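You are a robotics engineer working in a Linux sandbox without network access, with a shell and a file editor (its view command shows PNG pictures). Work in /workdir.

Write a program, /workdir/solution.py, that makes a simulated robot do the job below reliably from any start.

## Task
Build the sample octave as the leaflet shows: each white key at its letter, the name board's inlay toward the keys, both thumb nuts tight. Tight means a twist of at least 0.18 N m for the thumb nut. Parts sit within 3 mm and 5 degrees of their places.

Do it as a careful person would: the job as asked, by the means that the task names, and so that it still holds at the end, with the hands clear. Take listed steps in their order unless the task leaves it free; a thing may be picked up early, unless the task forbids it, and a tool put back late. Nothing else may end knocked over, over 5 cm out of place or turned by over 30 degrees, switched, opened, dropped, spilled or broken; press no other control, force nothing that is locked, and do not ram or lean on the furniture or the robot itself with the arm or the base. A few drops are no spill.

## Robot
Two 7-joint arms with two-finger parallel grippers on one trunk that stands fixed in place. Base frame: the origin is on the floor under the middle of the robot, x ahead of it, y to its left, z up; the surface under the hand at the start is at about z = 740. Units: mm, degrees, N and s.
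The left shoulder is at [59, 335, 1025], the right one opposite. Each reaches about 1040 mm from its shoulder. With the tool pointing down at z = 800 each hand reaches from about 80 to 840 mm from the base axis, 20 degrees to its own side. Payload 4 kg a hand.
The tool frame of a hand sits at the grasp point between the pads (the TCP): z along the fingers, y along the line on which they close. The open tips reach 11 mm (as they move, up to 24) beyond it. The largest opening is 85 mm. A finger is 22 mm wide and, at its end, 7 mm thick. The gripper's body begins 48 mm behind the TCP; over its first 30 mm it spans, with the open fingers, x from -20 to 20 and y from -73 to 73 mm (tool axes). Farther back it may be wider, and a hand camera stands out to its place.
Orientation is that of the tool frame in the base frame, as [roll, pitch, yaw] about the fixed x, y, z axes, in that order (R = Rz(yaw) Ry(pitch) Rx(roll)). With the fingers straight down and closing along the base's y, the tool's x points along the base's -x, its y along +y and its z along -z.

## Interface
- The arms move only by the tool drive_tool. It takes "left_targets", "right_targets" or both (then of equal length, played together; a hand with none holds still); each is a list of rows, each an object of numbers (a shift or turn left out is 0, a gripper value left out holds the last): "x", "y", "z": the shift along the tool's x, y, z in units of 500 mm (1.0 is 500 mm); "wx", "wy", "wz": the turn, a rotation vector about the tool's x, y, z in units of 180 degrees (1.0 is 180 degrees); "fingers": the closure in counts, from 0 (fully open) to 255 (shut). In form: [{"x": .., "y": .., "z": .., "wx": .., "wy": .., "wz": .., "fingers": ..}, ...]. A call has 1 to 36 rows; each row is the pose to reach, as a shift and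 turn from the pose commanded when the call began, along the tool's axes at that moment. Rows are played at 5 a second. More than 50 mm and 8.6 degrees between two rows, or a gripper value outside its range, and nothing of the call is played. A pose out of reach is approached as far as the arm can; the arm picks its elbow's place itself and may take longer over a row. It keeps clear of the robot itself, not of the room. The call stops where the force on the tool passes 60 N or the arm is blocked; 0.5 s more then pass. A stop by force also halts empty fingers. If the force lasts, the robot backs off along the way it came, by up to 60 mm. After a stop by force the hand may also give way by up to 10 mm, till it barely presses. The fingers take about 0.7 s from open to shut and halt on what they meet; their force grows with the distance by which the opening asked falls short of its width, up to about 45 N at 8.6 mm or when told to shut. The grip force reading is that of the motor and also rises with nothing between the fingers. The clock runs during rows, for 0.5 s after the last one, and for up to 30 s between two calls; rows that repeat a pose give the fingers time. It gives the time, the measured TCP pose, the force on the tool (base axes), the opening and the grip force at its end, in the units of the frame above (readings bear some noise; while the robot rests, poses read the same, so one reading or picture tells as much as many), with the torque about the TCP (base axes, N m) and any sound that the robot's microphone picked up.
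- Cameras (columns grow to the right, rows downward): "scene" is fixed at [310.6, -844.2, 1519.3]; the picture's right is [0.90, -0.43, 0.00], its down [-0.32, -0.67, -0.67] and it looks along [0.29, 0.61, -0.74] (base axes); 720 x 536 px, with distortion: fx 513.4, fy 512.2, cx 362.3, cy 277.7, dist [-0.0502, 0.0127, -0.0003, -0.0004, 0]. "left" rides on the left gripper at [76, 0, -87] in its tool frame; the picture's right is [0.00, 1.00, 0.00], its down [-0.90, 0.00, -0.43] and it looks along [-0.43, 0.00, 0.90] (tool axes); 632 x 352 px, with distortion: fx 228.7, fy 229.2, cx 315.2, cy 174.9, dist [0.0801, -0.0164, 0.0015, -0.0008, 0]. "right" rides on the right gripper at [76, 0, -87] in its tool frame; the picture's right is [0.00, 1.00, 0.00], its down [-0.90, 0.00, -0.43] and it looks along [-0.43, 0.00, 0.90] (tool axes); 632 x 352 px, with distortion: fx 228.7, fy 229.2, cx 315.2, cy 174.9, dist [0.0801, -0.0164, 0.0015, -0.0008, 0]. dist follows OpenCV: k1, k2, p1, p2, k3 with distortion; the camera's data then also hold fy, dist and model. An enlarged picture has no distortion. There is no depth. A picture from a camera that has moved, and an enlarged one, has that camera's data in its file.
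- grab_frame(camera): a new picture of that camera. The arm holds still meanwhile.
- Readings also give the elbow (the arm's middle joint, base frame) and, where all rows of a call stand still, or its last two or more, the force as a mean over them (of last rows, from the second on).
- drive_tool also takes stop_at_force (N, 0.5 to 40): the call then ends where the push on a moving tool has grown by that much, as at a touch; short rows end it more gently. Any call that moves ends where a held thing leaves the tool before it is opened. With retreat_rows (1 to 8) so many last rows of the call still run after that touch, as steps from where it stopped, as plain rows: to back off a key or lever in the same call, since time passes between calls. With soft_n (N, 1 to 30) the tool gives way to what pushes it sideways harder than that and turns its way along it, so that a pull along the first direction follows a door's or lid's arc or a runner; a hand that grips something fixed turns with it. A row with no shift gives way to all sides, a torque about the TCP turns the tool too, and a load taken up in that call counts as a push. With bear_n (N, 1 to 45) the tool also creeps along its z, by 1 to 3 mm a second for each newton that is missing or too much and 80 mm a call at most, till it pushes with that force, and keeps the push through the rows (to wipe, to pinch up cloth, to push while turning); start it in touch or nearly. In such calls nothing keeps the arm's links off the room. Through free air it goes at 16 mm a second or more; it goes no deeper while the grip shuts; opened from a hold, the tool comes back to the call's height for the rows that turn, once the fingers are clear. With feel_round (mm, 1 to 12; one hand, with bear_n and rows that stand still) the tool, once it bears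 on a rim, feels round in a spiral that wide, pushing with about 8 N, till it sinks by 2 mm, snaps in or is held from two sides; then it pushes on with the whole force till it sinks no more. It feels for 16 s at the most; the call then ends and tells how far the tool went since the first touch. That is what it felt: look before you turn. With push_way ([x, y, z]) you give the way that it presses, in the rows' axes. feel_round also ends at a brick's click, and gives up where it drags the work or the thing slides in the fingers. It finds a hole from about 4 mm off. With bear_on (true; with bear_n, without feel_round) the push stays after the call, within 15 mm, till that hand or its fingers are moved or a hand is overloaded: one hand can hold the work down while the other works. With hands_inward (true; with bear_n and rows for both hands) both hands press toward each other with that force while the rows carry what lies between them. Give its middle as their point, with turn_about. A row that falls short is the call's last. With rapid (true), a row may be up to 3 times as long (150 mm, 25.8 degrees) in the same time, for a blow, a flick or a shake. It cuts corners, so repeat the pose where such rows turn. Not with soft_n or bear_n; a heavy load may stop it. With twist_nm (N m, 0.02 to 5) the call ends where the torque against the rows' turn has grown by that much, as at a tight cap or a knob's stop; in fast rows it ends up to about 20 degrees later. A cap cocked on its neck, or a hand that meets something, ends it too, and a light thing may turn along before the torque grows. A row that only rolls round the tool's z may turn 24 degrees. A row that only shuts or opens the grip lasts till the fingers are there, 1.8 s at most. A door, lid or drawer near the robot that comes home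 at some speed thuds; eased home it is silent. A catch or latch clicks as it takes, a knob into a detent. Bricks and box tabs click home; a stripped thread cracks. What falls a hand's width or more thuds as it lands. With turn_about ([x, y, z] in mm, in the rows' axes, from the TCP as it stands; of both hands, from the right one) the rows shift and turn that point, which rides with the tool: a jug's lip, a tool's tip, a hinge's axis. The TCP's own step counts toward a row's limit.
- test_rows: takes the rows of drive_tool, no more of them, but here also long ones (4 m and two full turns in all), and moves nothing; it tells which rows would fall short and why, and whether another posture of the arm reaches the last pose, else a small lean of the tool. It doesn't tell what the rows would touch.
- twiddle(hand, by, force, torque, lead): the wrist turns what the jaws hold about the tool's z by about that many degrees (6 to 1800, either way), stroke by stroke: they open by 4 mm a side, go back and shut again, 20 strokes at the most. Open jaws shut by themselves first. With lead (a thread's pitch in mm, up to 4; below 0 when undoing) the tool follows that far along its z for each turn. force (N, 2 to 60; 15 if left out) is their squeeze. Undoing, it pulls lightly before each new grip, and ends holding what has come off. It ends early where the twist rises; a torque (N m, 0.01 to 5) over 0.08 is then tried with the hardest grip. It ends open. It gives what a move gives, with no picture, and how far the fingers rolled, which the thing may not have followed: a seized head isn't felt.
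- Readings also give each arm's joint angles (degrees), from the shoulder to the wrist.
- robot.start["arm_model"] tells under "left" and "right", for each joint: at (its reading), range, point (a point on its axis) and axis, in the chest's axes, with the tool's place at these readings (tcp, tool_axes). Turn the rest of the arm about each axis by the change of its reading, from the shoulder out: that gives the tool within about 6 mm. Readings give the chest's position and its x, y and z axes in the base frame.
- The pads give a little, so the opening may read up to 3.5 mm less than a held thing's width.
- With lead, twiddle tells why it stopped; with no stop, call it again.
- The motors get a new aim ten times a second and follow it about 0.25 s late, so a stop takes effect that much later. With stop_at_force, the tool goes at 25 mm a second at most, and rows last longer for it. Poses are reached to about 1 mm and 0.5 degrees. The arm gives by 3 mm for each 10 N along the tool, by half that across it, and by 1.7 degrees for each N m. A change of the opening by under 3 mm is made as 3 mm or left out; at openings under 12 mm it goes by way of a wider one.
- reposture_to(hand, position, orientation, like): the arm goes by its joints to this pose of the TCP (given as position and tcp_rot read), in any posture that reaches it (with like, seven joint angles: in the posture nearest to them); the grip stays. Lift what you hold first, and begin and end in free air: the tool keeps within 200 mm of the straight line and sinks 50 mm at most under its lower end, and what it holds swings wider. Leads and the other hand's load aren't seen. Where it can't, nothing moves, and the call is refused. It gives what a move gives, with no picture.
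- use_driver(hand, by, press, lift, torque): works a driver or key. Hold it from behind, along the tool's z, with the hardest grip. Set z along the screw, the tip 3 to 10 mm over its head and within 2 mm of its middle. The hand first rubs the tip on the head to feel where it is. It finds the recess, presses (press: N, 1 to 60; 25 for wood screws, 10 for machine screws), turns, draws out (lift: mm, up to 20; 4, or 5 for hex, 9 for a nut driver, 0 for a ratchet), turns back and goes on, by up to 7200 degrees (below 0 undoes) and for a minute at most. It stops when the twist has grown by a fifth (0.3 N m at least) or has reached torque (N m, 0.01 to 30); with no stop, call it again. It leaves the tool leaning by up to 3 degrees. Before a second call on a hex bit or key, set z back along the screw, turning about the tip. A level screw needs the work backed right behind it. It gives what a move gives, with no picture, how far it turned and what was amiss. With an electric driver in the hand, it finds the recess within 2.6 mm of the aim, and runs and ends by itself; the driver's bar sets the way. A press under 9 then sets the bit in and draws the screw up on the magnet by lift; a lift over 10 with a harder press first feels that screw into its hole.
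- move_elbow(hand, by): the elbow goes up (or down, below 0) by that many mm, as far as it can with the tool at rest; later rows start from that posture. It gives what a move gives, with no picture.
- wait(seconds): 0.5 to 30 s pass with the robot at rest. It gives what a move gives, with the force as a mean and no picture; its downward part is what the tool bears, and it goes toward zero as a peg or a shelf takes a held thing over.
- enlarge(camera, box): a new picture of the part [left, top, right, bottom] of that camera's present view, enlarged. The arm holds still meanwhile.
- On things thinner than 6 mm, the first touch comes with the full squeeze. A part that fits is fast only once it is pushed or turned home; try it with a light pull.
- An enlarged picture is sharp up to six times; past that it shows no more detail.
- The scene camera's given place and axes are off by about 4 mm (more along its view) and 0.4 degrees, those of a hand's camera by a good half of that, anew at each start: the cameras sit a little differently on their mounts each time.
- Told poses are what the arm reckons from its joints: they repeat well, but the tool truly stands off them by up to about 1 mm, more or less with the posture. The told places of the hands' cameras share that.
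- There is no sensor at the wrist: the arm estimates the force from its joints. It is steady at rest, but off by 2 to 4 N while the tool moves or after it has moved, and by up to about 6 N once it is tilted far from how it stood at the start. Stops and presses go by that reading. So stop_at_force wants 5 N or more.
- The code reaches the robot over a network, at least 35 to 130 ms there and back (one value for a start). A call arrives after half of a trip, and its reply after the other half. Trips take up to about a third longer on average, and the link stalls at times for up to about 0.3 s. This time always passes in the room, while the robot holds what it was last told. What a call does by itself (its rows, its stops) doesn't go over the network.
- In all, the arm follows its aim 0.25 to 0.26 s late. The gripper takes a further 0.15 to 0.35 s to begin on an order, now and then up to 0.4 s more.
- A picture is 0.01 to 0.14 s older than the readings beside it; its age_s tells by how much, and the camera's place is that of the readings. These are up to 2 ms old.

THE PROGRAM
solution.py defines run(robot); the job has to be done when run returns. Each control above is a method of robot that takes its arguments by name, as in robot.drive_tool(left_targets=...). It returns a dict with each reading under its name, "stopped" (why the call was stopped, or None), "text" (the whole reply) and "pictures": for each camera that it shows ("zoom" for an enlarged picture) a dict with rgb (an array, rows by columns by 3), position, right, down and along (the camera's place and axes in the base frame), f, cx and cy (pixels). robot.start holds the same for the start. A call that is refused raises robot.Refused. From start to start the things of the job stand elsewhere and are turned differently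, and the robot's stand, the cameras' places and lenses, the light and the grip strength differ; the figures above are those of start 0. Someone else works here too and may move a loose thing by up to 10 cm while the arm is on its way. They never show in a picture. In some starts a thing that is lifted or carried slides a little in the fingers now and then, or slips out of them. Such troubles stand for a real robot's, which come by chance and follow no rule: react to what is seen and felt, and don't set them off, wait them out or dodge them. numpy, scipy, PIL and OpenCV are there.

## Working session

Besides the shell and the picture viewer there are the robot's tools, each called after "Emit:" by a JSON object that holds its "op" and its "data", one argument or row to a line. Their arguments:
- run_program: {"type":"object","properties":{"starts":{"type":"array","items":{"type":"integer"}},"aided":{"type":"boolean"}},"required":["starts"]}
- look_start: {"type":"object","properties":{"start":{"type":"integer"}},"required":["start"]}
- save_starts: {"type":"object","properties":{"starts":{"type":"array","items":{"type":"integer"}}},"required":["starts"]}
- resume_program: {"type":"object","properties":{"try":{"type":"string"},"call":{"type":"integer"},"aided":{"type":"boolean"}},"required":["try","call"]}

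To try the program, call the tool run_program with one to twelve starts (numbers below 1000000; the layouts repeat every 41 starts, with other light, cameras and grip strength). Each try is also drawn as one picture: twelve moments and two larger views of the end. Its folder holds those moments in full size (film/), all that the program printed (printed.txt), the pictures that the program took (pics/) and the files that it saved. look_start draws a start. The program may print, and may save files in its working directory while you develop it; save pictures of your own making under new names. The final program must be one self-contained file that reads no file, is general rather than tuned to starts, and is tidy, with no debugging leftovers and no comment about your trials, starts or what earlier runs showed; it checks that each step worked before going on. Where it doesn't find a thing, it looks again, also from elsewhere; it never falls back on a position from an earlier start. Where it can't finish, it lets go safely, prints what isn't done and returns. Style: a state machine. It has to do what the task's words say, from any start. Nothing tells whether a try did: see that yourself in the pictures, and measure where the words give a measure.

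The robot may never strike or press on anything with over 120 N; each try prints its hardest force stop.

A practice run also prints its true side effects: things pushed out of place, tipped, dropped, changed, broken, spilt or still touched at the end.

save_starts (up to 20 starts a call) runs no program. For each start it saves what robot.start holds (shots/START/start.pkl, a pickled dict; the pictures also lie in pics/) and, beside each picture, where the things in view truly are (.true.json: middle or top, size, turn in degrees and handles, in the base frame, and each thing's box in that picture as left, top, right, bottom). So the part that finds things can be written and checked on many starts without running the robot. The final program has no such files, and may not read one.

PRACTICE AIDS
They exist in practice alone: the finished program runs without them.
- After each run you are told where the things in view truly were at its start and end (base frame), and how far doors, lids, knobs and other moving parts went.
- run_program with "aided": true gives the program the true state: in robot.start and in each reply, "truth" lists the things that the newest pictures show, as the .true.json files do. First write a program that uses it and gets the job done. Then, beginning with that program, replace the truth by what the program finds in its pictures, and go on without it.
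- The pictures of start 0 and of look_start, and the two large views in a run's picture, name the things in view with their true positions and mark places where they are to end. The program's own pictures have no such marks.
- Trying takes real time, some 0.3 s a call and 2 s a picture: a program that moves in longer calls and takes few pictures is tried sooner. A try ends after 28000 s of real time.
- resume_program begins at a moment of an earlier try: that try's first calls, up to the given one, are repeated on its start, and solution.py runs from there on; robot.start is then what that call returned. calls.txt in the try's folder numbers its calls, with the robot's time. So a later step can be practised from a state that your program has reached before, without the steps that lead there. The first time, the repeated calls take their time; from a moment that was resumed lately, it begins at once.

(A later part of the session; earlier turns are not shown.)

View /tmp/m.png

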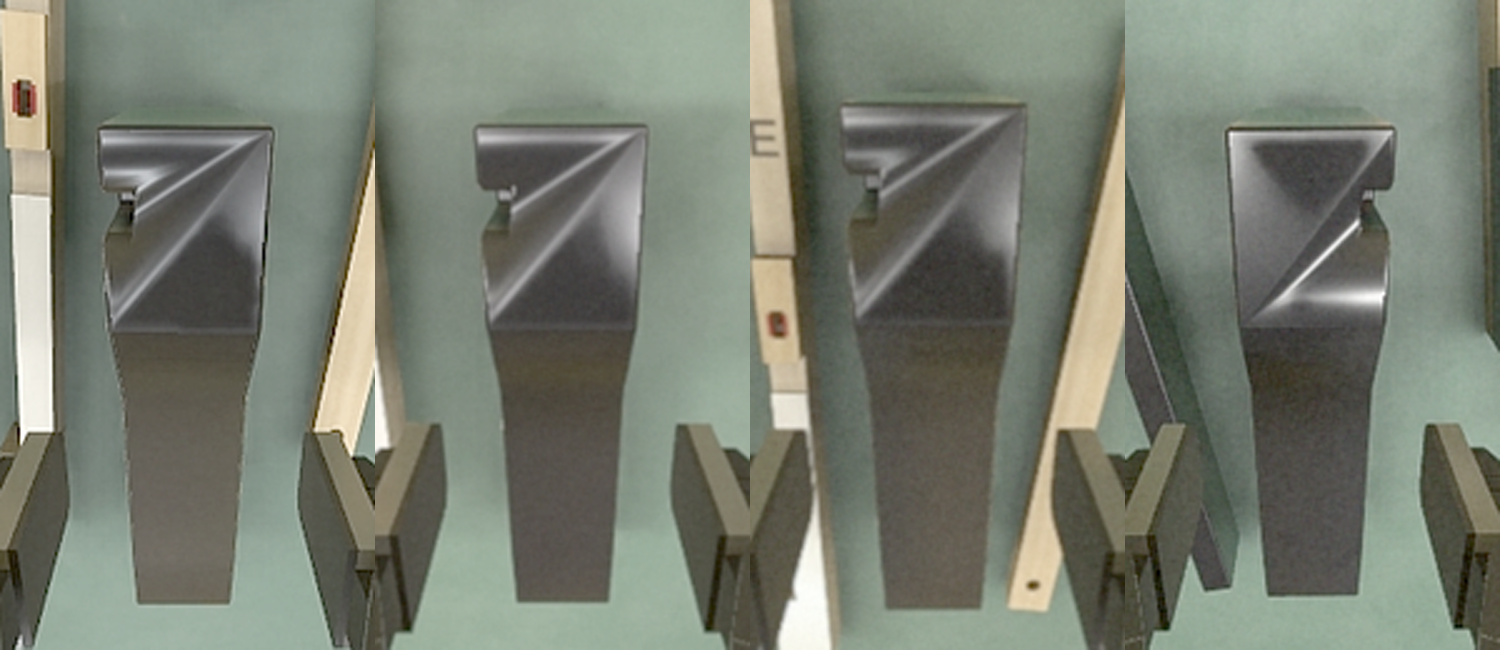

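```bash
cd /workdir && ls && wc -l src/* && cat build.sh && cat src/a_head.py src/b_geometry.py src/c_parts.py
```

```text
__pycache__
build.sh
dev
pics
res.sh
runs
shots
solution.py
src
start0
   19 src/a_head.py
  148 src/b_geometry.py
  192 src/c_parts.py
  213 src/d_vision.py
  226 src/e_chart.py
   99 src/f_bench.py
  160 src/g_arms.py
  181 src/h_plan.py
  309 src/i_job.py
 1547 total
#!/bin/sh
# build.sh [extra dev files...] : solution.py = sources + extras
cd /workdir && cat src/[a-z]_*.py "$@" > solution.py && python3 -m py_compile solution.py && wc -l solution.py
"""Builds the sample octave: keys, stop rail, thumb nuts, key blocks, key slip and name board.

Every part is modelled by a few convex solids. The same models serve to find the parts in the
pictures of the hand cameras, to fit their poses by their edges and to keep the hands clear of
them. A state machine takes the parts in the leaflet's order. Units are mm, degrees and N.
"""
import itertools
from collections import namedtuple
from enum import Enum, auto
from functools import lru_cache

import cv2
import numpy as np
from scipy.optimize import linear_sum_assignment
from scipy.spatial.transform import Rotation

TABLE = 740.0
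HANDS = ("left", "right")
SIDE = {"left": 1, "right": -1}


# ---------------------------------------------------------------------------------- geometry

def pose(position=(0, 0, 0), turn=(0, 0, 0)):
    """The 4 x 4 pose with this position and this rotation vector."""
    matrix = np.eye(4)
    matrix[:3, :3] = Rotation.from_rotvec(turn, degrees=True).as_matrix()
    matrix[:3, 3] = position
    return matrix


def upright(x, y, z, yaw=0.0):
    return pose((x, y, z), (0, 0, yaw))


def inverse(matrix):
    return np.linalg.inv(matrix)


def moved(matrix, points):
    return np.asarray(points) @ matrix[:3, :3].T + matrix[:3, 3]


def raised(matrix, height):
    return pose((0, 0, height)) @ matrix


def turn_of(matrix):
    return Rotation.from_matrix(matrix[:3, :3]).as_rotvec(degrees=True)


def yaw_of(matrix):
    return np.degrees(np.arctan2(matrix[1, 0], matrix[0, 0]))


def wrapped(angle):
    return (angle + 180) % 360 - 180


def unit(vectors):
    return vectors / (np.linalg.norm(vectors, axis=-1, keepdims=True) + 1e-12)


Solid = namedtuple("Solid", "lower upper paint")


def box(x0, x1, y0, y1, z0, z1, paint, z_far=None, taper=(0, 0)):
    """A box whose top may rise to z_far at x1, and be drawn in at the front and the sides."""
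    z_far = z1 if z_far is None else z_far
    front, side = taper
    lower = [(x0, y0, z0), (x1, y0, z0), (x1, y1, z0), (x0, y1, z0)]
    upper = [(x0 + front, y0 + side, z1), (x1, y0 + side, z_far),
             (x1, y1 - side, z_far), (x0 + front, y1 - side, z1)]
    return Solid(np.array(lower, float), np.array(upper, float), paint)


def cylinder(x, y, radius, z0, z1, paint, sides=12):
    angles = np.arange(sides) * 2 * np.pi / sides
    ring = np.stack([x + radius * np.cos(angles), y + radius * np.sin(angles), 0 * angles], 1)
    return Solid(ring + (0, 0, z0), ring + (0, 0, z1), paint)


class Shape:
    """A union of convex solids, with stations along its edges for matching in pictures."""

    FACES = 14

    def __init__(self, solids):
        self.solids = solids
        self.paints = np.array([PAINTS.index(solid.paint) for solid in solids])
        corners = [np.vstack([solid.lower, solid.upper]) for solid in solids]
        self.low = np.array([points.min(0) for points in corners])
        self.high = np.array([points.max(0) for points in corners])
        self.normals = np.zeros((len(solids), self.FACES, 3))
        self.offsets = np.ones((len(solids), self.FACES))
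        stations = []
        for index, (lower, upper, paint) in enumerate(solids):
            after = np.roll(np.arange(len(lower)), -1)
            sides = unit(np.cross(lower[after] - lower, upper - lower))
            top = unit(np.cross(upper[1] - upper[0], upper[2] - upper[1]))
            bottom = -unit(np.cross(lower[1] - lower[0], lower[2] - lower[1]))
            normals = np.vstack([sides, top, bottom])
            self.normals[index, :len(normals)] = normals
            self.offsets[index, :len(normals)] = (normals * np.vstack([lower, upper[0], lower[0]])).sum(1)
            if paint == "unknown":
                continue
            for this, other in enumerate(after):
                for start, end, face in ((lower[this], lower[other], bottom),
                                         (upper[this], upper[other], top),
                                         (lower[other], upper[other], sides[other])):
                    length = np.linalg.norm(end - start)
                    count = int(0.6 * length ** 0.7 + 0.4)
                    for share in (np.arange(count) + 0.7) / (count + 0.4):
                        stations.append([start + share * (end - start), (end - start) / length,
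                                         sides[this], face])
        self.stations = np.array(stations).reshape(-1, 4, 3)

    def cast(self, origin, rays):
        """The distance to the first hit of each ray, and the paint and the normal there."""
        distance = np.full(len(rays), np.inf)
        paint, normal = np.zeros(len(rays), int), np.zeros((len(rays), 3))
        middle = (self.low + self.high) / 2 - origin
        miss = (middle ** 2).sum(1) - (rays @ middle.T) ** 2
        ray, solid = np.nonzero(miss < ((self.high - self.low) ** 2).sum(1) / 4)
        slope = np.einsum("nfk,nk->nf", self.normals[solid], rays[ray]) + 1e-12
        crossing = (self.offsets - self.normals @ origin)[solid] / slope
        entries = np.where(slope < 0, crossing, -np.inf)
        face, entry = entries.argmax(1), entries.max(1)
        hit = np.flatnonzero((entry > 0) & (entry < np.where(slope > 0, crossing, np.inf).min(1)))
        hit = hit[np.argsort(-entry[hit])]
        distance[ray[hit]] = entry[hit]
        paint[ray[hit]] = self.paints[solid[hit]]
        normal[ray[hit]] = self.normals[solid[hit], face[hit]]
        return distance, paint, normal


class Body:
    """A shape at a pose."""

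    def __init__(self, shape, where):
        self.shape, self.pose = shape, where

    def boxes(self):
        """A row for each solid: its middle, its half sizes and its three axes."""
        low, high = self.shape.low, self.shape.high
        rows = np.empty((len(low), 5, 3))
        rows[:, 0] = moved(self.pose, (low + high) / 2)
        rows[:, 1] = (high - low) / 2
        rows[:, 2:] = self.pose[:3, :3].T
        return rows


def clearance(these, those, enough=12.0):
    """The least gap between two sets of boxes, by their separating axes."""
    spread = [np.einsum("na,nak->nk", rows[:, 1], abs(rows[:, 2:])) for rows in (these, those)]
    apart = abs(these[:, None, 0] - those[None, :, 0]) - spread[0][:, None] - spread[1][None]
    first, second = np.nonzero(apart.max(2) < enough)
    if not len(first):
        return enough
    a, b = these[first], those[second]
    crossed = np.cross(a[:, 2:, None], b[:, None, 2:]).reshape(-1, 9, 3)
    crossed[np.linalg.norm(crossed, axis=2) < 1e-3] = (0, 0, 1)
    axes = np.concatenate([a[:, 2:], b[:, 2:], unit(crossed)], 1)
    gaps = abs(np.einsum("nak,nk->na", axes, a[:, 0] - b[:, 0]))
    for rows in (a, b):
        gaps -= np.einsum("nab,nb->na", abs(axes @ rows[:, 2:].transpose(0, 2, 1)), rows[:, 1])
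    return min(gaps.max(1).min(), enough)


# ------------------------------------------------------------------------------------- parts
# The frame's x runs from the key fronts to the back, its y to the left, its z up from the table.
# A loose part's x runs along it, the jaws close along its y, and its z starts at its underside.

COLOURS = {
    "unknown": (0, 0, 0), "table": (85, 112, 92), "white": (239, 238, 226),
    "wood": (212, 193, 150), "black": (46, 46, 42), "red": (140, 40, 40),
    "brass": (205, 160, 50), "brown": (118, 83, 63), "felt": (40, 100, 72), "hole": (60, 42, 30),
}
PAINTS = list(COLOURS)
LETTERS = "CDEFGAB"
NATURAL_SLOTS = dict(zip(LETTERS, (0, 2, 4, 5, 7, 9, 11)))
SHARP_SLOTS = (1, 3, 6, 8, 10)
HEAD_PITCH = 23.5
DECK, KEY_SEAT, POST_TOP, STUD_TOP = 14.0, 34.0, 66.0, 87.0
RAIL_HEIGHT, NUT_HEIGHT, STAND_FLOOR = 15.3, 15.3, 7.0
SLIP_X, BLOCK_X, NATURAL_PIN, SHARP_PIN, POST_X, FLANK_Y = -7.6, 88.5, 180.0, 198.0, 271.8, 102.8


def slot_y(slot):
    """Five key tails share the width of C to E, seven that of F to B."""
    if slot < 5:
        return 3.5 * HEAD_PITCH - (slot + 0.5) * 3 * HEAD_PITCH / 5
    return 0.5 * HEAD_PITCH - (slot - 4.5) * 4 * HEAD_PITCH / 7


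def head_y(letter):
    return (3 - LETTERS.index(letter)) * HEAD_PITCH


def head_offset(letter):
    return head_y(letter) - slot_y(NATURAL_SLOTS[letter])


def frame_shape():
    solids = [box(-19.6, 356.6, -124.3, 124.3, 2, DECK, "brown"),
              box(8.3, 87.8, -82.7, 82.7, DECK, 19.7, "wood"),
              box(169.9, 207.8, -82.7, 82.7, DECK, 31.5, "wood"),
              box(301.3, 354.7, -87.8, 87.8, DECK, 30.7, "wood"),
              box(305.7, 329.5, -83.3, 83.3, 30.7, KEY_SEAT, "felt"),
              box(330.5, 354.7, -87.8, 87.8, 30.7, 30.9, "white")]
    pins = [(NATURAL_PIN, slot_y(slot), 24.2, head_y(letter), 9.5) for letter, slot in NATURAL_SLOTS.items()]
    pins += [(SHARP_PIN, slot_y(slot), 72.2, slot_y(slot), 6.4) for slot in SHARP_SLOTS]
    for x, y, front_x, front_y, radius in pins:
        solids += [cylinder(x, y, 5.4, 31.5, KEY_SEAT, "red"),
                   cylinder(x, y, 2, KEY_SEAT, 71.5, "unknown", 6),
                   cylinder(front_x, front_y, radius, 19.7, 23.8, "felt"),
                   cylinder(front_x, front_y, 2, 23.8, 44, "unknown", 6)]
    for side in (1, -1):
        solids += [cylinder(POST_X, side * FLANK_Y, 7.8, DECK, POST_TOP, "brass"),
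                   cylinder(POST_X, side * FLANK_Y, 3, POST_TOP, STUD_TOP, "unknown", 6),
                   cylinder(42, side * FLANK_Y, 3.4, DECK, 28.7, "wood"),
                   cylinder(122, side * FLANK_Y, 3.4, DECK, 28.7, "wood"),
                   cylinder(SLIP_X, side * 89.7, 2, DECK, 28.7, "unknown", 6)]
    return Shape(solids)


def key_stick(front, back):
    """The wooden part of a key, whose origin lies under the mortise for the balance pin."""
    return [box(front, back, -6.1, 6.1, 0, 24.2, "wood"),
            box(-14, 22, -6.1, 6.1, 24.2, 30.3, "wood"),
            box(-4.7, 4.7, -3.2, 3.2, 30.3, 30.4, "red")]


def natural_shape(head=0.0):
    """A white key whose head lies `head` to the left of its tail."""
    return Shape(key_stick(-129, 151.7) + [
        box(-176, -129, head - 11.2, head + 11.2, 0, 24.2, "wood"),
        box(-177.7, -129, head - 11.2, head + 11.2, 24.2, 25.7, "white"),
        box(-129, -28.1, -6.1, 6.1, 24.2, 25.7, "white")])


def sharp_shape():
    return Shape(key_stick(-47, 133.8) + [
        box(-144.1, -47, -6.1, 6.1, 0, 11.6, "wood"),
        box(-144.1, -47, -6.1, 6.1, 11.6, 24.2, "black"),
        box(-144.1, -48, -5.5, 5.5, 24.2, 37, "black", taper=(7.2, 0.9))])


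def block_shape(inward):
    """A key block whose groove opens to the side `inward` of its y."""
    wall = sorted((-inward * 18.2, inward * 11.3))
    cheek = sorted((inward * 18.2, inward * 11.3))
    return Shape([box(-88.4, 15.5, -18.2, 18.2, 0, 50.3, "black", 67.1),
                  box(15.5, 44, -18.2, 18.2, 0, 67.1, "black", 87.6),
                  box(44, 88.4, *wall, 0, 87.6, "black"),
                  box(44, 65, *cheek, 0, 87.6, "black"),
                  box(65, 75, *cheek, 0, 47, "black"),
                  box(75, 88.4, *cheek, 0, 87.6, "black")])


def rail_shape():
    return Shape([box(-117.7, 117.7, -9, 9, 0, RAIL_HEIGHT, "wood")]
                 + [cylinder(x, 0, 3.4, RAIL_HEIGHT, RAIL_HEIGHT + 0.1, "hole") for x in (-FLANK_Y, FLANK_Y)])


def nut_shape():
    return Shape([cylinder(0, 0, 13.6, 0, NUT_HEIGHT, "brass"),
                  cylinder(0, 0, 3.1, NUT_HEIGHT, NUT_HEIGHT + 0.1, "hole")])


def slip_shape():
    return Shape([box(-121.2, 121.2, -6.2, 6.2, 0, 34, "black")])


def board_shape():
    """The name board, with the middle of its inlay on the side of its y."""
    return Shape([box(-90.5, 90.5, -3.8, 3.8, 0, 45, "brown"), box(-6, 6, 3.8, 3.9, 20, 27, "brass")])


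def stand_shape():
    return Shape([box(-40, 40, 5, 18, 0, 19.2, "wood"), box(-40, 40, -18, -5, 0, 19.2, "wood")])


def joined(shape, other, where):
    """One shape made of two, the second standing at `where` in the axes of the first."""
    return Shape(shape.solids + [Solid(moved(where, lower), moved(where, upper), paint)
                                 for lower, upper, paint in other.solids])


def fingertip(opening):
    """How far the fingertips reach beyond the TCP at this opening."""
    return float(np.interp(opening, (0, 25, 45, 65, 85), (24.5, 23.5, 21.2, 17.2, 11)))


@lru_cache(maxsize=None)
def hand_shape(opening):
    """The gripper, its camera and the wrist in the tool frame, at an opening in whole mm."""
    tip, half = fingertip(opening), opening / 2
    solids = [box(-38, 38, -38, 38, -310, -78, "unknown"),
              box(-21, 21, -45, 45, -80, -48, "unknown"),
              box(-52, -30, -25, 25, -117, -77, "unknown"),
              box(30, 97, -21, 21, -125, -72, "unknown"),
              box(-46, 85, -46, 46, -175, -125, "unknown")]
    pad = ((11, 36), (-11, 36), (-11, 3.6), (-8.5, 0), (8.5, 0), (11, 3.6))
    links = ((8, 38, 10, 6.5, 13), (35, 50, 14, 0, 32), (50, 63, 20, 0, 41))
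    for side in (1, -1):
        faces = sorted((side * half, side * (half + 6.5)))
        solids.append(Solid(*(np.array([(x, y, tip - back) for x, back in pad]) for y in faces), "black"))
        for near, far, width, inner, outer in links:
            span = sorted((side * (half + inner), side * min(half + outer, 74)))
            solids.append(box(-width, width, *span, tip - far, tip - near, "unknown"))
        span = sorted((side * 30, side * min(55 + half / 2, 74)))
        solids.append(box(-20, 20, *span, -95, tip - 63, "unknown"))
    return Shape(solids)


# spots: where to grip, as x along the part and the height of its top there, the best first.
# depths: how far the fingers reach down its sides. give: how far keys may yield to a finger.
Kind = namedtuple("Kind", "name width spots depths give")
NATURAL = Kind("white key", 12.2, ((-42, 25.7), (-65, 25.7), (-90, 25.7)), (13, 8.5), 0)
SHARP = Kind("sharp", 11, ((-62, 37), (-85, 37)), (11,), 0)
RAIL = Kind("stop rail", 18, ((25, 15.3), (-25, 15.3), (50, 15.3), (-50, 15.3)), (12.5,), 0)
NUT = Kind("thumb nut", 27, ((0, 15.3),), (12,), 0)
BLOCK = Kind("key block", 36.6, ((22, 71), (2, 65), (-18, 62)), (24, 16), 0)
SLIP = Kind("key slip", 12.6, ((30, 34), (-30, 34), (55, 34), (-55, 34)), (8,), 10)
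BOARD = Kind("name board", 7.6, ((15, 45), (-15, 45), (40, 45), (-40, 45)), (20,), 0)
FRAME = Kind("frame", 38, ((0, 31.5), (40, 31.5), (-40, 31.5)), (13,), 0)


class Part(Body):
    """A part of the kit, with the poses in the frame's axes that are right for it."""

    def __init__(self, name, kind, shape, seats):
        super().__init__(shape, None)
        self.name, self.kind, self.seats = name, kind, seats
        self.tries = 0


def kit():
    """The parts in the order of the leaflet."""

    def naturals(letters):
        return [Part(f"key {letter}", NATURAL, natural_shape(head_offset(letter)),
                     [upright(NATURAL_PIN, slot_y(NATURAL_SLOTS[letter]), KEY_SEAT)]) for letter in letters]

    def sharps(slots):
        return [Part(f"sharp {SHARP_SLOTS.index(slot) + 1}", SHARP, sharp,
                     [upright(SHARP_PIN, slot_y(slot), KEY_SEAT)]) for slot in slots]

    sharp, nut = sharp_shape(), nut_shape()
    return [*naturals("CDE"), *sharps(SHARP_SLOTS[:2]), *naturals("FGAB"), *sharps(SHARP_SLOTS[2:]),
            Part("stop rail", RAIL, rail_shape(), [upright(POST_X, 0, POST_TOP, yaw) for yaw in (90, -90)]),
            *(Part(f"{hand} thumb nut", NUT, nut,
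                   [upright(POST_X, SIDE[hand] * FLANK_Y, POST_TOP + RAIL_HEIGHT, yaw) for yaw in range(0, 360, 45)])
              for hand in HANDS),
            *(Part(f"{name} key block", BLOCK, block_shape(-side), [upright(BLOCK_X, side * FLANK_Y, DECK)])
              for name, side in (("bass", 1), ("treble", -1))),
            Part("key slip", SLIP, slip_shape(), [upright(SLIP_X, 0, DECK, yaw) for yaw in (90, -90)]),
            Part("name board", BOARD, board_shape(), [upright(BLOCK_X + 70, 0, DECK + 47, 90)])]
```

```bash
cd /workdir && cat src/d_vision.py src/e_chart.py
```

```text
# ------------------------------------------------------------------------------------ vision

SHOWS_WELL = 0.45
PADS_FROM_CAMERA = (0, 29, 115)
CAMERA_SLACK = (0.01, 0.01, 0.01, 0.03, 0.03, 0.03)


class Camera:
    """What has been learnt of a hand camera: the error of its mount and its colour gain."""

    def __init__(self):
        self.mount = np.eye(4)
        self.gain = np.ones(3)


class View:
    """A picture without distortion, with its camera's pose and the hand that shows in it."""

    def __init__(self, picture, camera, hand):
        self.image = cv2.GaussianBlur(np.asarray(picture["rgb"], np.float32), (0, 0), 0.7)
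        self.camera, self.hand = camera, hand
        axes = np.array([picture["right"], picture["down"], picture["along"]], float).T
        self.told = pose(picture["position"], Rotation.from_matrix(axes).as_rotvec(degrees=True))
        self.focal = float(picture["f"])
        self.centre = np.array([picture["cx"], picture["cy"]], float)

    @property
    def pose(self):
        return self.told @ self.camera.mount

    def project(self, points):
        local = moved(inverse(self.pose), points)
        return self.centre + self.focal * local[..., :2] / np.maximum(local[..., 2:], 1e-3)

    def rays(self, pixels):
        local = np.concatenate([(pixels - self.centre) / self.focal, np.ones((len(pixels), 1))], 1)
        return unit(local @ self.pose[:3, :3].T)

    def shows(self, pixels, border=3):
        return ((pixels > border) & (pixels < np.array(self.image.shape[1::-1]) - 1 - border)).all(-1)

    def colours(self, pixels):
        """The colours, freed of the camera's cast, at an array of rows by columns of pixels."""
        spots = np.clip(pixels, -9, 9999).astype(np.float32)
        found = cv2.remap(self.image, spots, None, cv2.INTER_LINEAR, borderMode=cv2.BORDER_REPLICATE)
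        return found / self.camera.gain.astype(np.float32)

    def cast(self, bodies, rays):
        """For each ray the distance to what it should meet, its paint and its colour."""
        origin = self.pose[:3, 3]
        distance = (TABLE - origin[2]) / np.minimum(rays[:, 2], -1e-6)
        paint, facing = np.full(len(rays), PAINTS.index("table")), np.ones(len(rays))
        for body in (*bodies, self.hand):
            axes = body.pose[:3, :3]
            far, its_paint, normal = body.shape.cast(moved(inverse(body.pose), origin), rays @ axes)
            nearer = far < distance
            distance[nearer], paint[nearer] = far[nearer], its_paint[nearer]
            facing[nearer] = normal[nearer] @ axes[2]
        shade = 0.4 + 0.6 * np.clip(facing, 0, 1)
        return distance, paint, np.array(list(COLOURS.values()))[paint] * shade[:, None]


class Outline:
    """The stations of a body's edges that a view should show, and the colour step across each."""

    def __init__(self, body, view, scene):
        self.body, self.view = body, view
        stations, eye = body.shape.stations, view.pose[:3, 3]
        sight = moved(inverse(body.pose), eye) - stations[:, 0]
        front = np.einsum("nfk,nk->nf", stations[:, 2:], sight) > 0
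        crease = (stations[:, 2] * stations[:, 3]).sum(1) < 0.7
        usable = (front[:, 0] != front[:, 1]) | (front.all(1) & crease)
        self.index = np.flatnonzero(usable & view.shows(view.project(moved(body.pose, stations[:, 0])), 5))
        points, pixels, across = self.locate()
        rays = view.rays(np.vstack([pixels, pixels - 1.2 * across, pixels + 1.2 * across]))
        others = [other for other in scene if other is not body]
        distance, paint, colour = (np.split(values, 3) for values in view.cast([body, *others], rays))
        step = colour[2] - colour[1]
        keep = ((distance[0] > np.linalg.norm(points - eye, axis=1) - 0.7)
                & (paint[1] > 0) & (paint[2] > 0) & (np.linalg.norm(step, axis=1) > 50))
        self.index, self.step = self.index[keep], step[keep]

    def locate(self):
        """The stations in the room and in the picture, and the direction across each edge."""
        stations = self.body.shape.stations[self.index]
        points = moved(self.body.pose, stations[:, 0])
        pixels = self.view.project(points)
        along = unit(self.view.project(moved(self.body.pose, stations[:, 0] + 0.1 * stations[:, 1])) - pixels)
        return points, pixels, along[:, ::-1] * (1, -1)

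    def match(self, radius):
        """How far across each edge the picture shows its step, in pixels, and how surely."""
        _, pixels, across = self.locate()
        shifts = np.arange(-radius - 1.5, radius + 1.6, 0.5)
        line = pixels[:, None] + shifts[:, None] * across[:, None]
        along = across[:, None, ::-1] * (1, -1)
        profile = sum(self.view.colours(line + k * along) for k in (-1, 0, 1)) / 3
        level = np.einsum("nsk,nk->ns", profile, self.step) / (self.step ** 2).sum(1)[:, None]
        rise = level[:, 4:] - level[:, :-4]
        before, here, after, shifts = rise[:, :-2], rise[:, 1:-1], rise[:, 2:], shifts[3:-3]
        peaks = np.where((here >= before) & (here > after), np.clip(here, 0, 0.7), 0)
        best = (np.arange(len(pixels)), (peaks * np.exp(-(shifts / radius) ** 2)).argmax(1))
        bend = np.minimum(before[best] - 2 * here[best] + after[best], -1e-6)
        offset = shifts[best[1]] + np.clip(0.25 * (before[best] - after[best]) / bend, -0.25, 0.25)
        return offset, np.clip(peaks[best] / 0.25 - 0.4, 0, 1)

    def support(self, poses, margin):
        """For each of many poses of the body, the sum of the steps shown at its stations."""
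        every = slice(None, None, 1 + len(self.index) // 250)
        across, step = self.locate()[2][every], self.step[every]
        stations = self.body.shape.stations[self.index[every], 0]
        pixels = self.view.project(stations @ poses[:, :3, :3].transpose(0, 2, 1) + poses[:, None, :3, 3])
        change = self.view.colours(pixels + margin * across) - self.view.colours(pixels - margin * across)
        level = np.einsum("pnk,nk->pn", change, step) / (step ** 2).sum(1)
        return np.clip(level, -0.2, 0.6).sum(1) * every.step

    def slopes(self, frame):
        """How the stations move across their edges with a small motion in the axes of `frame`."""
        points, _, across = self.locate()
        camera = self.view.pose
        local = moved(inverse(camera), points)
        inward = -(across * local[:, :2]).sum(1, keepdims=True) / local[:, 2:]
        gradient = np.hstack([across, inward]) * self.view.focal / local[:, 2:]
        gradient = gradient @ camera[:3, :3].T @ frame[:3, :3]
        return np.hstack([gradient, np.radians(np.cross(moved(inverse(frame), points), gradient))])


def outlines(bodies, views, scene):
    found = (Outline(body, view, scene) for body in bodies for view in views)
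    return [outline for outline in found if len(outline.index) > 3]


def sweep(body, views, scene, ranges, pivot=(0, 0, 0)):
    """Moves the body to the pose of a grid that shows best. Ranges: (extent, step) by freedom."""
    seen = outlines([body], views, scene)
    if not seen:
        return
    axes = [np.arange(-extent, extent + step / 2, step) for extent, step in
            (ranges.get(freedom, (0, 1)) for freedom in range(6))]
    grid = np.array(list(itertools.product(*axes)), float)
    motions = np.tile(np.eye(4), (len(grid), 1, 1))
    motions[:, :3, :3] = Rotation.from_rotvec(grid[:, 3:], degrees=True).as_matrix()
    motions[:, :3, 3] = grid[:, :3] + pivot - motions[:, :3, :3] @ np.asarray(pivot, float)
    poses = body.pose @ motions
    body.pose = poses[sum(outline.support(poses, 2.5) for outline in seen).argmax()]


def fit(bodies, views, scene, slack, radii=(5, 3, 2, 2), pivot=(0, 0, 0), cameras=()):
    """Fits the poses of bodies, and the mounts of `cameras`, to the edges in the views.

    `slack` tells how far a pose may be expected to change along and about the body's own axes.
    Returns the share of the expected edges that show, lengthwise or crosswise, whichever is less.
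    """
    owners = [*bodies, *cameras]
    stiffness = 1 / np.concatenate([slack] * len(bodies) + [CAMERA_SLACK] * len(cameras)) ** 2
    change, hinge, pads = np.zeros(len(stiffness)), pose(pivot), pose(PADS_FROM_CAMERA)
    for number, radius in enumerate(radii):
        if number % 2 == 0:
            seen = outlines(bodies, views, scene)
        if not seen:
            return 0.0
        rows, offsets, trust = [], [], []
        for outline in seen:
            slopes = np.zeros((len(outline.index), len(owners), 6))
            slopes[:, owners.index(outline.body)] = outline.slopes(outline.body.pose @ hinge)
            if outline.view.camera in cameras:
                slopes[:, owners.index(outline.view.camera)] = -outline.slopes(outline.view.pose @ pads)
            offset, sure = outline.match(radius)
            rows.append(slopes.reshape(len(slopes), -1))
            offsets.append(offset)
            trust.append(sure)
        rows, offsets, trust = np.vstack(rows), np.concatenate(offsets), np.concatenate(trust)
        step = np.zeros(len(change))
        for scale in (radius, radius / 2, radius / 3, radius / 3):
            weight = trust / (1 + ((offsets - rows @ step) / scale) ** 2)
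            step = np.linalg.solve(rows.T @ (weight[:, None] * rows) + np.diag(stiffness),
                                   rows.T @ (weight * offsets) - stiffness * change)
        change += step
        for owner, motion in zip(owners, step.reshape(-1, 2, 3)):
            if owner in cameras:
                owner.mount = owner.mount @ pads @ pose(*motion) @ inverse(pads)
            else:
                owner.pose = owner.pose @ hinge @ pose(*motion) @ inverse(hinge)
    shown = trust * (abs(offsets - rows @ step) < 1.4)
    lengthwise = np.concatenate([abs(one.body.shape.stations[one.index, 1, 0]) > 0.7 for one in seen])
    return float(min(shown.mean(), *((shown[part].sum() + 2) / (part.sum() + 2) for part in (lengthwise, ~lengthwise))))


def align_camera(view):
    """Shifts the camera's mount until the finger pads show where they are, if they show well."""
    pads = Body(view.hand.shape, view.hand.pose)
    hand, view.hand = view.hand, pads
    sweep(pads, [view], [], {0: (8, 1), 1: (6, 1), 2: (9, 1)})
    if fit([pads], [view], [], (4, 4, 4, 0.01, 0.01, 0.01)) < SHOWS_WELL:
        return False
    view.camera.mount = inverse(view.told) @ hand.pose @ inverse(pads.pose) @ view.pose
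    return True


def preference(this, that, points, views, scene):
    """Votes, at these points in the room, for one body (above 0) or for another in its stead."""
    votes = 0.0
    for view in views:
        pixels = view.project(points)
        pixels = pixels[view.shows(pixels)]
        if len(pixels):
            (_, paint, one), (_, _, other) = (view.cast([body, *scene], view.rays(pixels)) for body in (this, that))
            contrast = ((one - other) ** 2).sum(1)
            level = ((view.colours(pixels[None])[0] - other) * (one - other)).sum(1) / (contrast + 1)
            votes += (np.clip(level, 0, 1) - 0.5)[(contrast > 40 ** 2) & (paint > 0)].sum()
    return votes


# ----------------------------------------------------------------------------------- finding

ON_TABLE = (5, 5, 0.01, 0.001, 0.001, 2)
LEAST_RATING = 0.2
LEAFLET_LEAN = 20


def tint(colours):
    """Colours as two hues and a brightness, on scales that suit the changes of the light."""
    red, green, blue = np.moveaxis(np.log(np.asarray(colours, np.float32) + 12), -1, 0)
    return np.stack([(red - green) / 0.085, (blue - green) / 0.13, (red + green + blue) / 0.8], -1)


def paint_shares(view):
    """For each paint, how likely each pixel is to show it."""
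    samples = [(paint, COLOURS[paint]) for paint in ("table", "white", "wood", "black", "brass", "brown", "felt")]
    samples += [("table", (60, 80, 65)), ("black", (18, 20, 18)), ("black", (24, 37, 30)),
                ("black", (40, 38, 26)), ("black", (85, 85, 88)), ("black", (140, 140, 148)),
                ("brass", (255, 240, 120)), ("brass", (150, 105, 25)), ("brown", (65, 42, 32)),
                ("hole", (85, 76, 50))]
    tints = tint(view.image / view.camera.gain)
    likely = dict.fromkeys(PAINTS, 0)
    for paint, colour in samples:
        likely[paint] = np.maximum(likely[paint], np.exp(-0.5 * ((tints - tint(colour)) ** 2).sum(-1)))
    total = sum(likely.values()) + 0.01
    return {paint: np.float32(value / total) for paint, value in likely.items()}


def colour_gain(views):
    """The cast of a camera, from the green of the table in its views."""
    pixels = np.vstack([view.image[::4, ::4].reshape(-1, 3) for view in views])
    green = pixels[(pixels[:, 1] > 1.08 * pixels[:, [0, 2]].max(1)) & (pixels[:, 1] > 40)]
    return np.median(green, 0) / COLOURS["table"] if len(green) > 500 else np.ones(3)


@lru_cache(maxsize=None)
def stencil(shape):
    """Points on a shape's top with their paint and height, and points on the table round it."""
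    low, high = shape.low.min(0), shape.high.max(0)
    spots = np.random.default_rng(0).uniform(low - 8, high + 8, (4000, 3)) * (1, 1, 0)
    eye = np.array([0, 0, 1e5])
    distance, paint, _ = shape.cast(eye, unit(spots - eye))
    outside = np.maximum(shape.low[:, :2] - spots[:, None, :2], spots[:, None, :2] - shape.high[:, :2]).max(2).min(1)
    groups = [[("table", 0, spot) for spot in spots[(outside > 3) & (outside < 8) & half, :2][:100]]
              for half in (spots[:, 1] > 0, spots[:, 1] < 0)]
    for index in np.unique(paint[paint > 0]):
        on = np.flatnonzero(paint == index)
        if len(on) > 0.06 * np.count_nonzero(paint):
            groups.append([(PAINTS[index], 8 * round((eye[2] - distance[k]) / 8), spots[k, :2]) for k in on[:200]])
    return groups


class Chart:
    """The table seen from above, pieced together from views, in square cells."""

    CELL = 2.0
    CORNER = np.array([0.0, -1100.0])
    SIZE = (650, 1100)

    def __init__(self, views):
        self.views, self.shares, self.weights, self.layers = views, [], [], {}
        for view in views:
            rows, columns = view.image.shape[:2]
            pixels = np.stack(np.meshgrid(np.arange(2, columns, 4.0), np.arange(2, rows, 4.0)), -1)
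            rays = view.rays(pixels.reshape(-1, 2))
            weight = np.maximum(-rays[:, 2], 0) ** 10 * (view.cast([], rays)[1] > 0)
            weight = cv2.erode(np.float32(weight).reshape(pixels.shape[:2]), np.ones((5, 5)))
            self.weights.append(cv2.resize(weight, (columns, rows)))
            self.shares.append(paint_shares(view))
        self.taken = np.zeros(self.SIZE, np.uint8)

    def cells(self, points):
        return np.clip(np.rint((points - self.CORNER) / self.CELL).astype(int), 0, np.array(self.SIZE) - 1)

    def layer(self, paint, height):
        """How surely each cell shows that paint at that height; the table counts if any view shows it."""
        if (paint, height) not in self.layers:
            shown, weights = [], []
            for view, shares, weight in zip(self.views, self.shares, self.weights):
                plane = np.array([[0, self.CELL, self.CORNER[0]], [self.CELL, 0, self.CORNER[1]],
                                  [0, 0, TABLE + height], [0, 0, 1]])
                lens = np.array([[view.focal, 0, view.centre[0]], [0, view.focal, view.centre[1]], [0, 0, 1]])
                warp = lens @ inverse(view.pose)[:3] @ plane
                for image, results in ((shares[paint], shown), (weight, weights)):
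                    results.append(cv2.warpPerspective(image, warp, self.SIZE[::-1],
                                                       flags=cv2.INTER_LINEAR | cv2.WARP_INVERSE_MAP))
            shown, weights = np.array(shown), np.array(weights)
            if paint == "table":
                self.layers[paint, height] = (shown * (weights > 1e-4)).max(0)
            else:
                self.layers[paint, height] = (shown * weights).sum(0) / (weights.sum(0) + 1e-6)
        return self.layers[paint, height]

    def take(self, body):
        """Marks the cells under a known body, so that nothing else is found there."""
        for solid in body.shape.solids:
            corners = self.cells(moved(body.pose, np.vstack([solid.lower, solid.upper]))[:, :2])
            cv2.fillConvexPoly(self.taken, cv2.convexHull(np.int32(corners[:, ::-1])), 1)

    def scores(self, shape, spots, yaw, count):
        """How well the shape, turned by yaw, fits at each of the spots, by `count` points of each kind."""
        axes, start = upright(0, 0, 0, yaw)[:2, :2], self.cells(spots) @ (self.SIZE[1], 1)
        bare, free, means = self.layer("table", 0).ravel(), 1 - self.taken.ravel(), []
        for group in stencil(shape):
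            total = 0
            for paint, height, point in group[:count]:
                cell = start + np.rint(axes @ point / self.CELL).astype(int) @ (self.SIZE[1], 1)
                value = self.layer(paint, height).take(cell, mode="clip")
                vacant = free.take(cell, mode="clip")
                if paint == "table":
                    value = np.maximum(value, 0.6 * (1 - vacant))
                else:
                    value = (0.2 + 0.8 * value) * (1 - bare.take(cell, mode="clip")) * vacant
                total = total + value
            means.append(total / len(group[:count]))
        means = [np.sqrt(means[0] * means[1]), *means[2:]]
        return np.prod(means, 0) ** (1 / len(means))

    def candidates(self, shape, count):
        """The best few places for an upright shape, as (score, pose), no two on the same spot."""
        size = shape.high.max(0) - shape.low.min(0)
        stride = int(np.clip(size[1] / 12, 2, 4))
        paint, height, centre = min((point for group in stencil(shape)[2:] for point in group),
                                    key=lambda point: np.linalg.norm(point[2]))
        likely = cv2.dilate(self.layer(paint, height), np.ones((3, 3))) * (1 - self.taken)
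        spots = np.argwhere(likely[::stride, ::stride] > 0.25) * stride * self.CELL + self.CORNER
        if not len(spots):
            return []
        step = 360 / round(size[0] / 2) if size[0] > 1.2 * size[1] else 360
        yaws = np.arange(0, 360, step)
        rough = np.array([self.scores(shape, spots, yaw, 16) for yaw in yaws])
        best, found = rough.max(0), []
        while len(found) < count and best.max() > 0.2:
            spot, yaw = spots[best.argmax()], yaws[rough[:, best.argmax()].argmax()]
            axes = upright(0, 0, 0, yaw)[:2, :2]
            around = np.mgrid[-size[0] / 8 - 2:size[0] / 8 + 3:2, -4:5:2].reshape(2, -1).T @ axes.T + spot
            turns = yaw + np.array([0, -0.5, 0.5, -1, 1]) * min(step, 4)
            fine = np.array([self.scores(shape, around, turn, 200) for turn in turns])
            turn, place = np.unravel_index(fine.argmax(), fine.shape)
            cell = self.cells(around[place]) * self.CELL + self.CORNER
            found.append((float(fine.max()), upright(*cell, TABLE, turns[turn])))
            best[(abs((spots - spot) @ axes) < size[:2] / 2 + (0, 6)).all(1)] = 0
        return sorted(found, key=lambda item: -item[0])

    def find(self, shape, count, scene, either_way=False):
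        """Up to `count` bodies of this shape that stand on the table, the best shown first."""
        rated = []
        for score, place in self.candidates(shape, count + 3):
            trials = [Body(shape, place @ upright(0, 0, 0, yaw)) for yaw in (0, 180)[:1 + either_way]]
            shown = [settle(body, self.views, scene, 12) for body in trials]
            rated.append((score * max(shown), trials[int(np.argmax(shown))]))
        found = []
        for rating, body in sorted(rated, key=lambda item: -item[0]):
            if rating > LEAST_RATING and len(found) < count and all(
                    clearance(body.boxes(), other.boxes()) > -3 for other in found):
                found.append(body)
                self.take(body)
        return found

    def room(self):
        """The cells of the table that bear nothing but known bodies and lie well off its edges."""
        known = cv2.dilate(self.taken, np.ones((13, 13), np.uint8))
        clear = cv2.medianBlur(np.uint8(self.layer("table", 0) > 0.5) | known, 5)
        return cv2.erode(clear, np.ones((13, 13), np.uint8))

    def leaflets(self):
        """A tall box for each large white sheet that stands on the table."""
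        white = (self.layer("white", 0) + self.layer("black", 0) > 0.5) & (self.layer("table", 0) < 0.5)
        white = cv2.morphologyEx(np.uint8(white) & (1 - self.taken), cv2.MORPH_CLOSE, np.ones((5, 5)))
        count, labels = cv2.connectedComponents(cv2.morphologyEx(white, cv2.MORPH_OPEN, np.ones((21, 21))))
        found = []
        for label in range(1, count):
            if self.layer("white", 0)[labels == label].mean() > 0.4:
                cells = np.argwhere(labels == label)
                (x, y), size, yaw = cv2.minAreaRect(np.float32(cells * self.CELL + self.CORNER))
                length, width = np.array(size) / 2 - LEAFLET_LEAN
                found.append(Body(Shape([box(-length, length, -width, width, 0, 300, "unknown")]),
                                  upright(x, y, TABLE, yaw)))
        return found


def settle(body, views, scene, extent):
    """Fits a body that stands on the table within `extent` of its pose; returns how well it shows."""
    sweep(body, views, scene, {0: (extent, 2), 1: (min(extent, 6), 2), 5: (2, 1)})
    return fit([body], views, scene, ON_TABLE)


ROUND_BACK = [(2, 4), (-0.8, 4.1), (-3, 2.8), (-3.8, 0), (-3, -2.8), (-0.8, -4.1), (2, -4)]
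STROKES = {
    "A": [[(-3.8, -4.6), (0, 4.3), (3.8, -4.6)], [(-2.5, -1.9), (2.5, -1.9)]],
    "B": [[(-3.4, 0.2), (1.5, 0.2), (3.3, 2.2), (1.8, 4.2), (-3.4, 4.2), (-3.4, -4.2), (2, -4.2),
           (3.7, -2), (1.5, 0.2)]],
    "C": [[(3.6, 2.4), *ROUND_BACK, (3.6, -2.4)]],
    "D": [[(-3.4, 4.2), (1, 4.1), (3.1, 2.5), (3.7, 0), (3.1, -2.5), (1, -4.1), (-3.4, -4.2), (-3.4, 4.2)]],
    "E": [[(3.8, 4.5), (-3.3, 4.5), (-3.3, -4.5), (3.8, -4.5)], [(-3.3, 0), (3.4, 0)]],
    "F": [[(3.8, 5), (-3.2, 5), (-3.2, -5.4)], [(-3.2, -0.3), (3.6, -0.3)]],
    "G": [[(3.4, 2.6), *ROUND_BACK, (3.7, -2.8), (3.7, -0.4), (0.6, -0.4)]],
}


def letter_scores(key, views):
    """How much the letter on a white key, and the side that its head stands out to, suit each name."""

    def patches(middle, half_length, half_width):
        """The brightness of the key's top, four samples a mm, from the two best views."""
        x, y = np.meshgrid(np.arange(half_length, -half_length, -0.25),
                           np.arange(half_width, -half_width, -0.25), indexing="ij")
        points, centre = moved(key.pose, np.dstack([x, y, 0 * x]) + middle), moved(key.pose, middle)
        clear = [view for view in views if view.shows(view.project(centre), 12)
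                 and view.cast([], unit(centre - view.pose[:3, 3])[None])[1][0] > 0]
        clear.sort(key=lambda view: np.linalg.norm(view.pose[:2, 3] - centre[:2]))
        return [view.colours(view.project(points)).mean(2) for view in clear[:2]]

    letters, heads = patches((57, 0, 24.2), 11, 6), patches((-152, 0, 25.7), 15, 22)
    scores = np.zeros(len(LETTERS))
    for index, letter in enumerate(LETTERS):
        glyph = np.ones((56, 38), np.float32)
        cv2.polylines(glyph, [np.int32(np.array(line) * (4, -4) + (19, 28)) for line in STROKES[letter]], False, 0, 6)
        glyph = cv2.GaussianBlur(glyph, (0, 0), 2.5)
        scores[index] += max((cv2.matchTemplate(patch, glyph, cv2.TM_CCOEFF_NORMED).max() for patch in letters),
                             default=0)
        head = abs(np.arange(22, -22, -0.25) - head_offset(letter)) < 11.2
        scores[index] += max((np.corrcoef(patch.mean(0), head)[0, 1] for patch in heads), default=0)
    return scores
```

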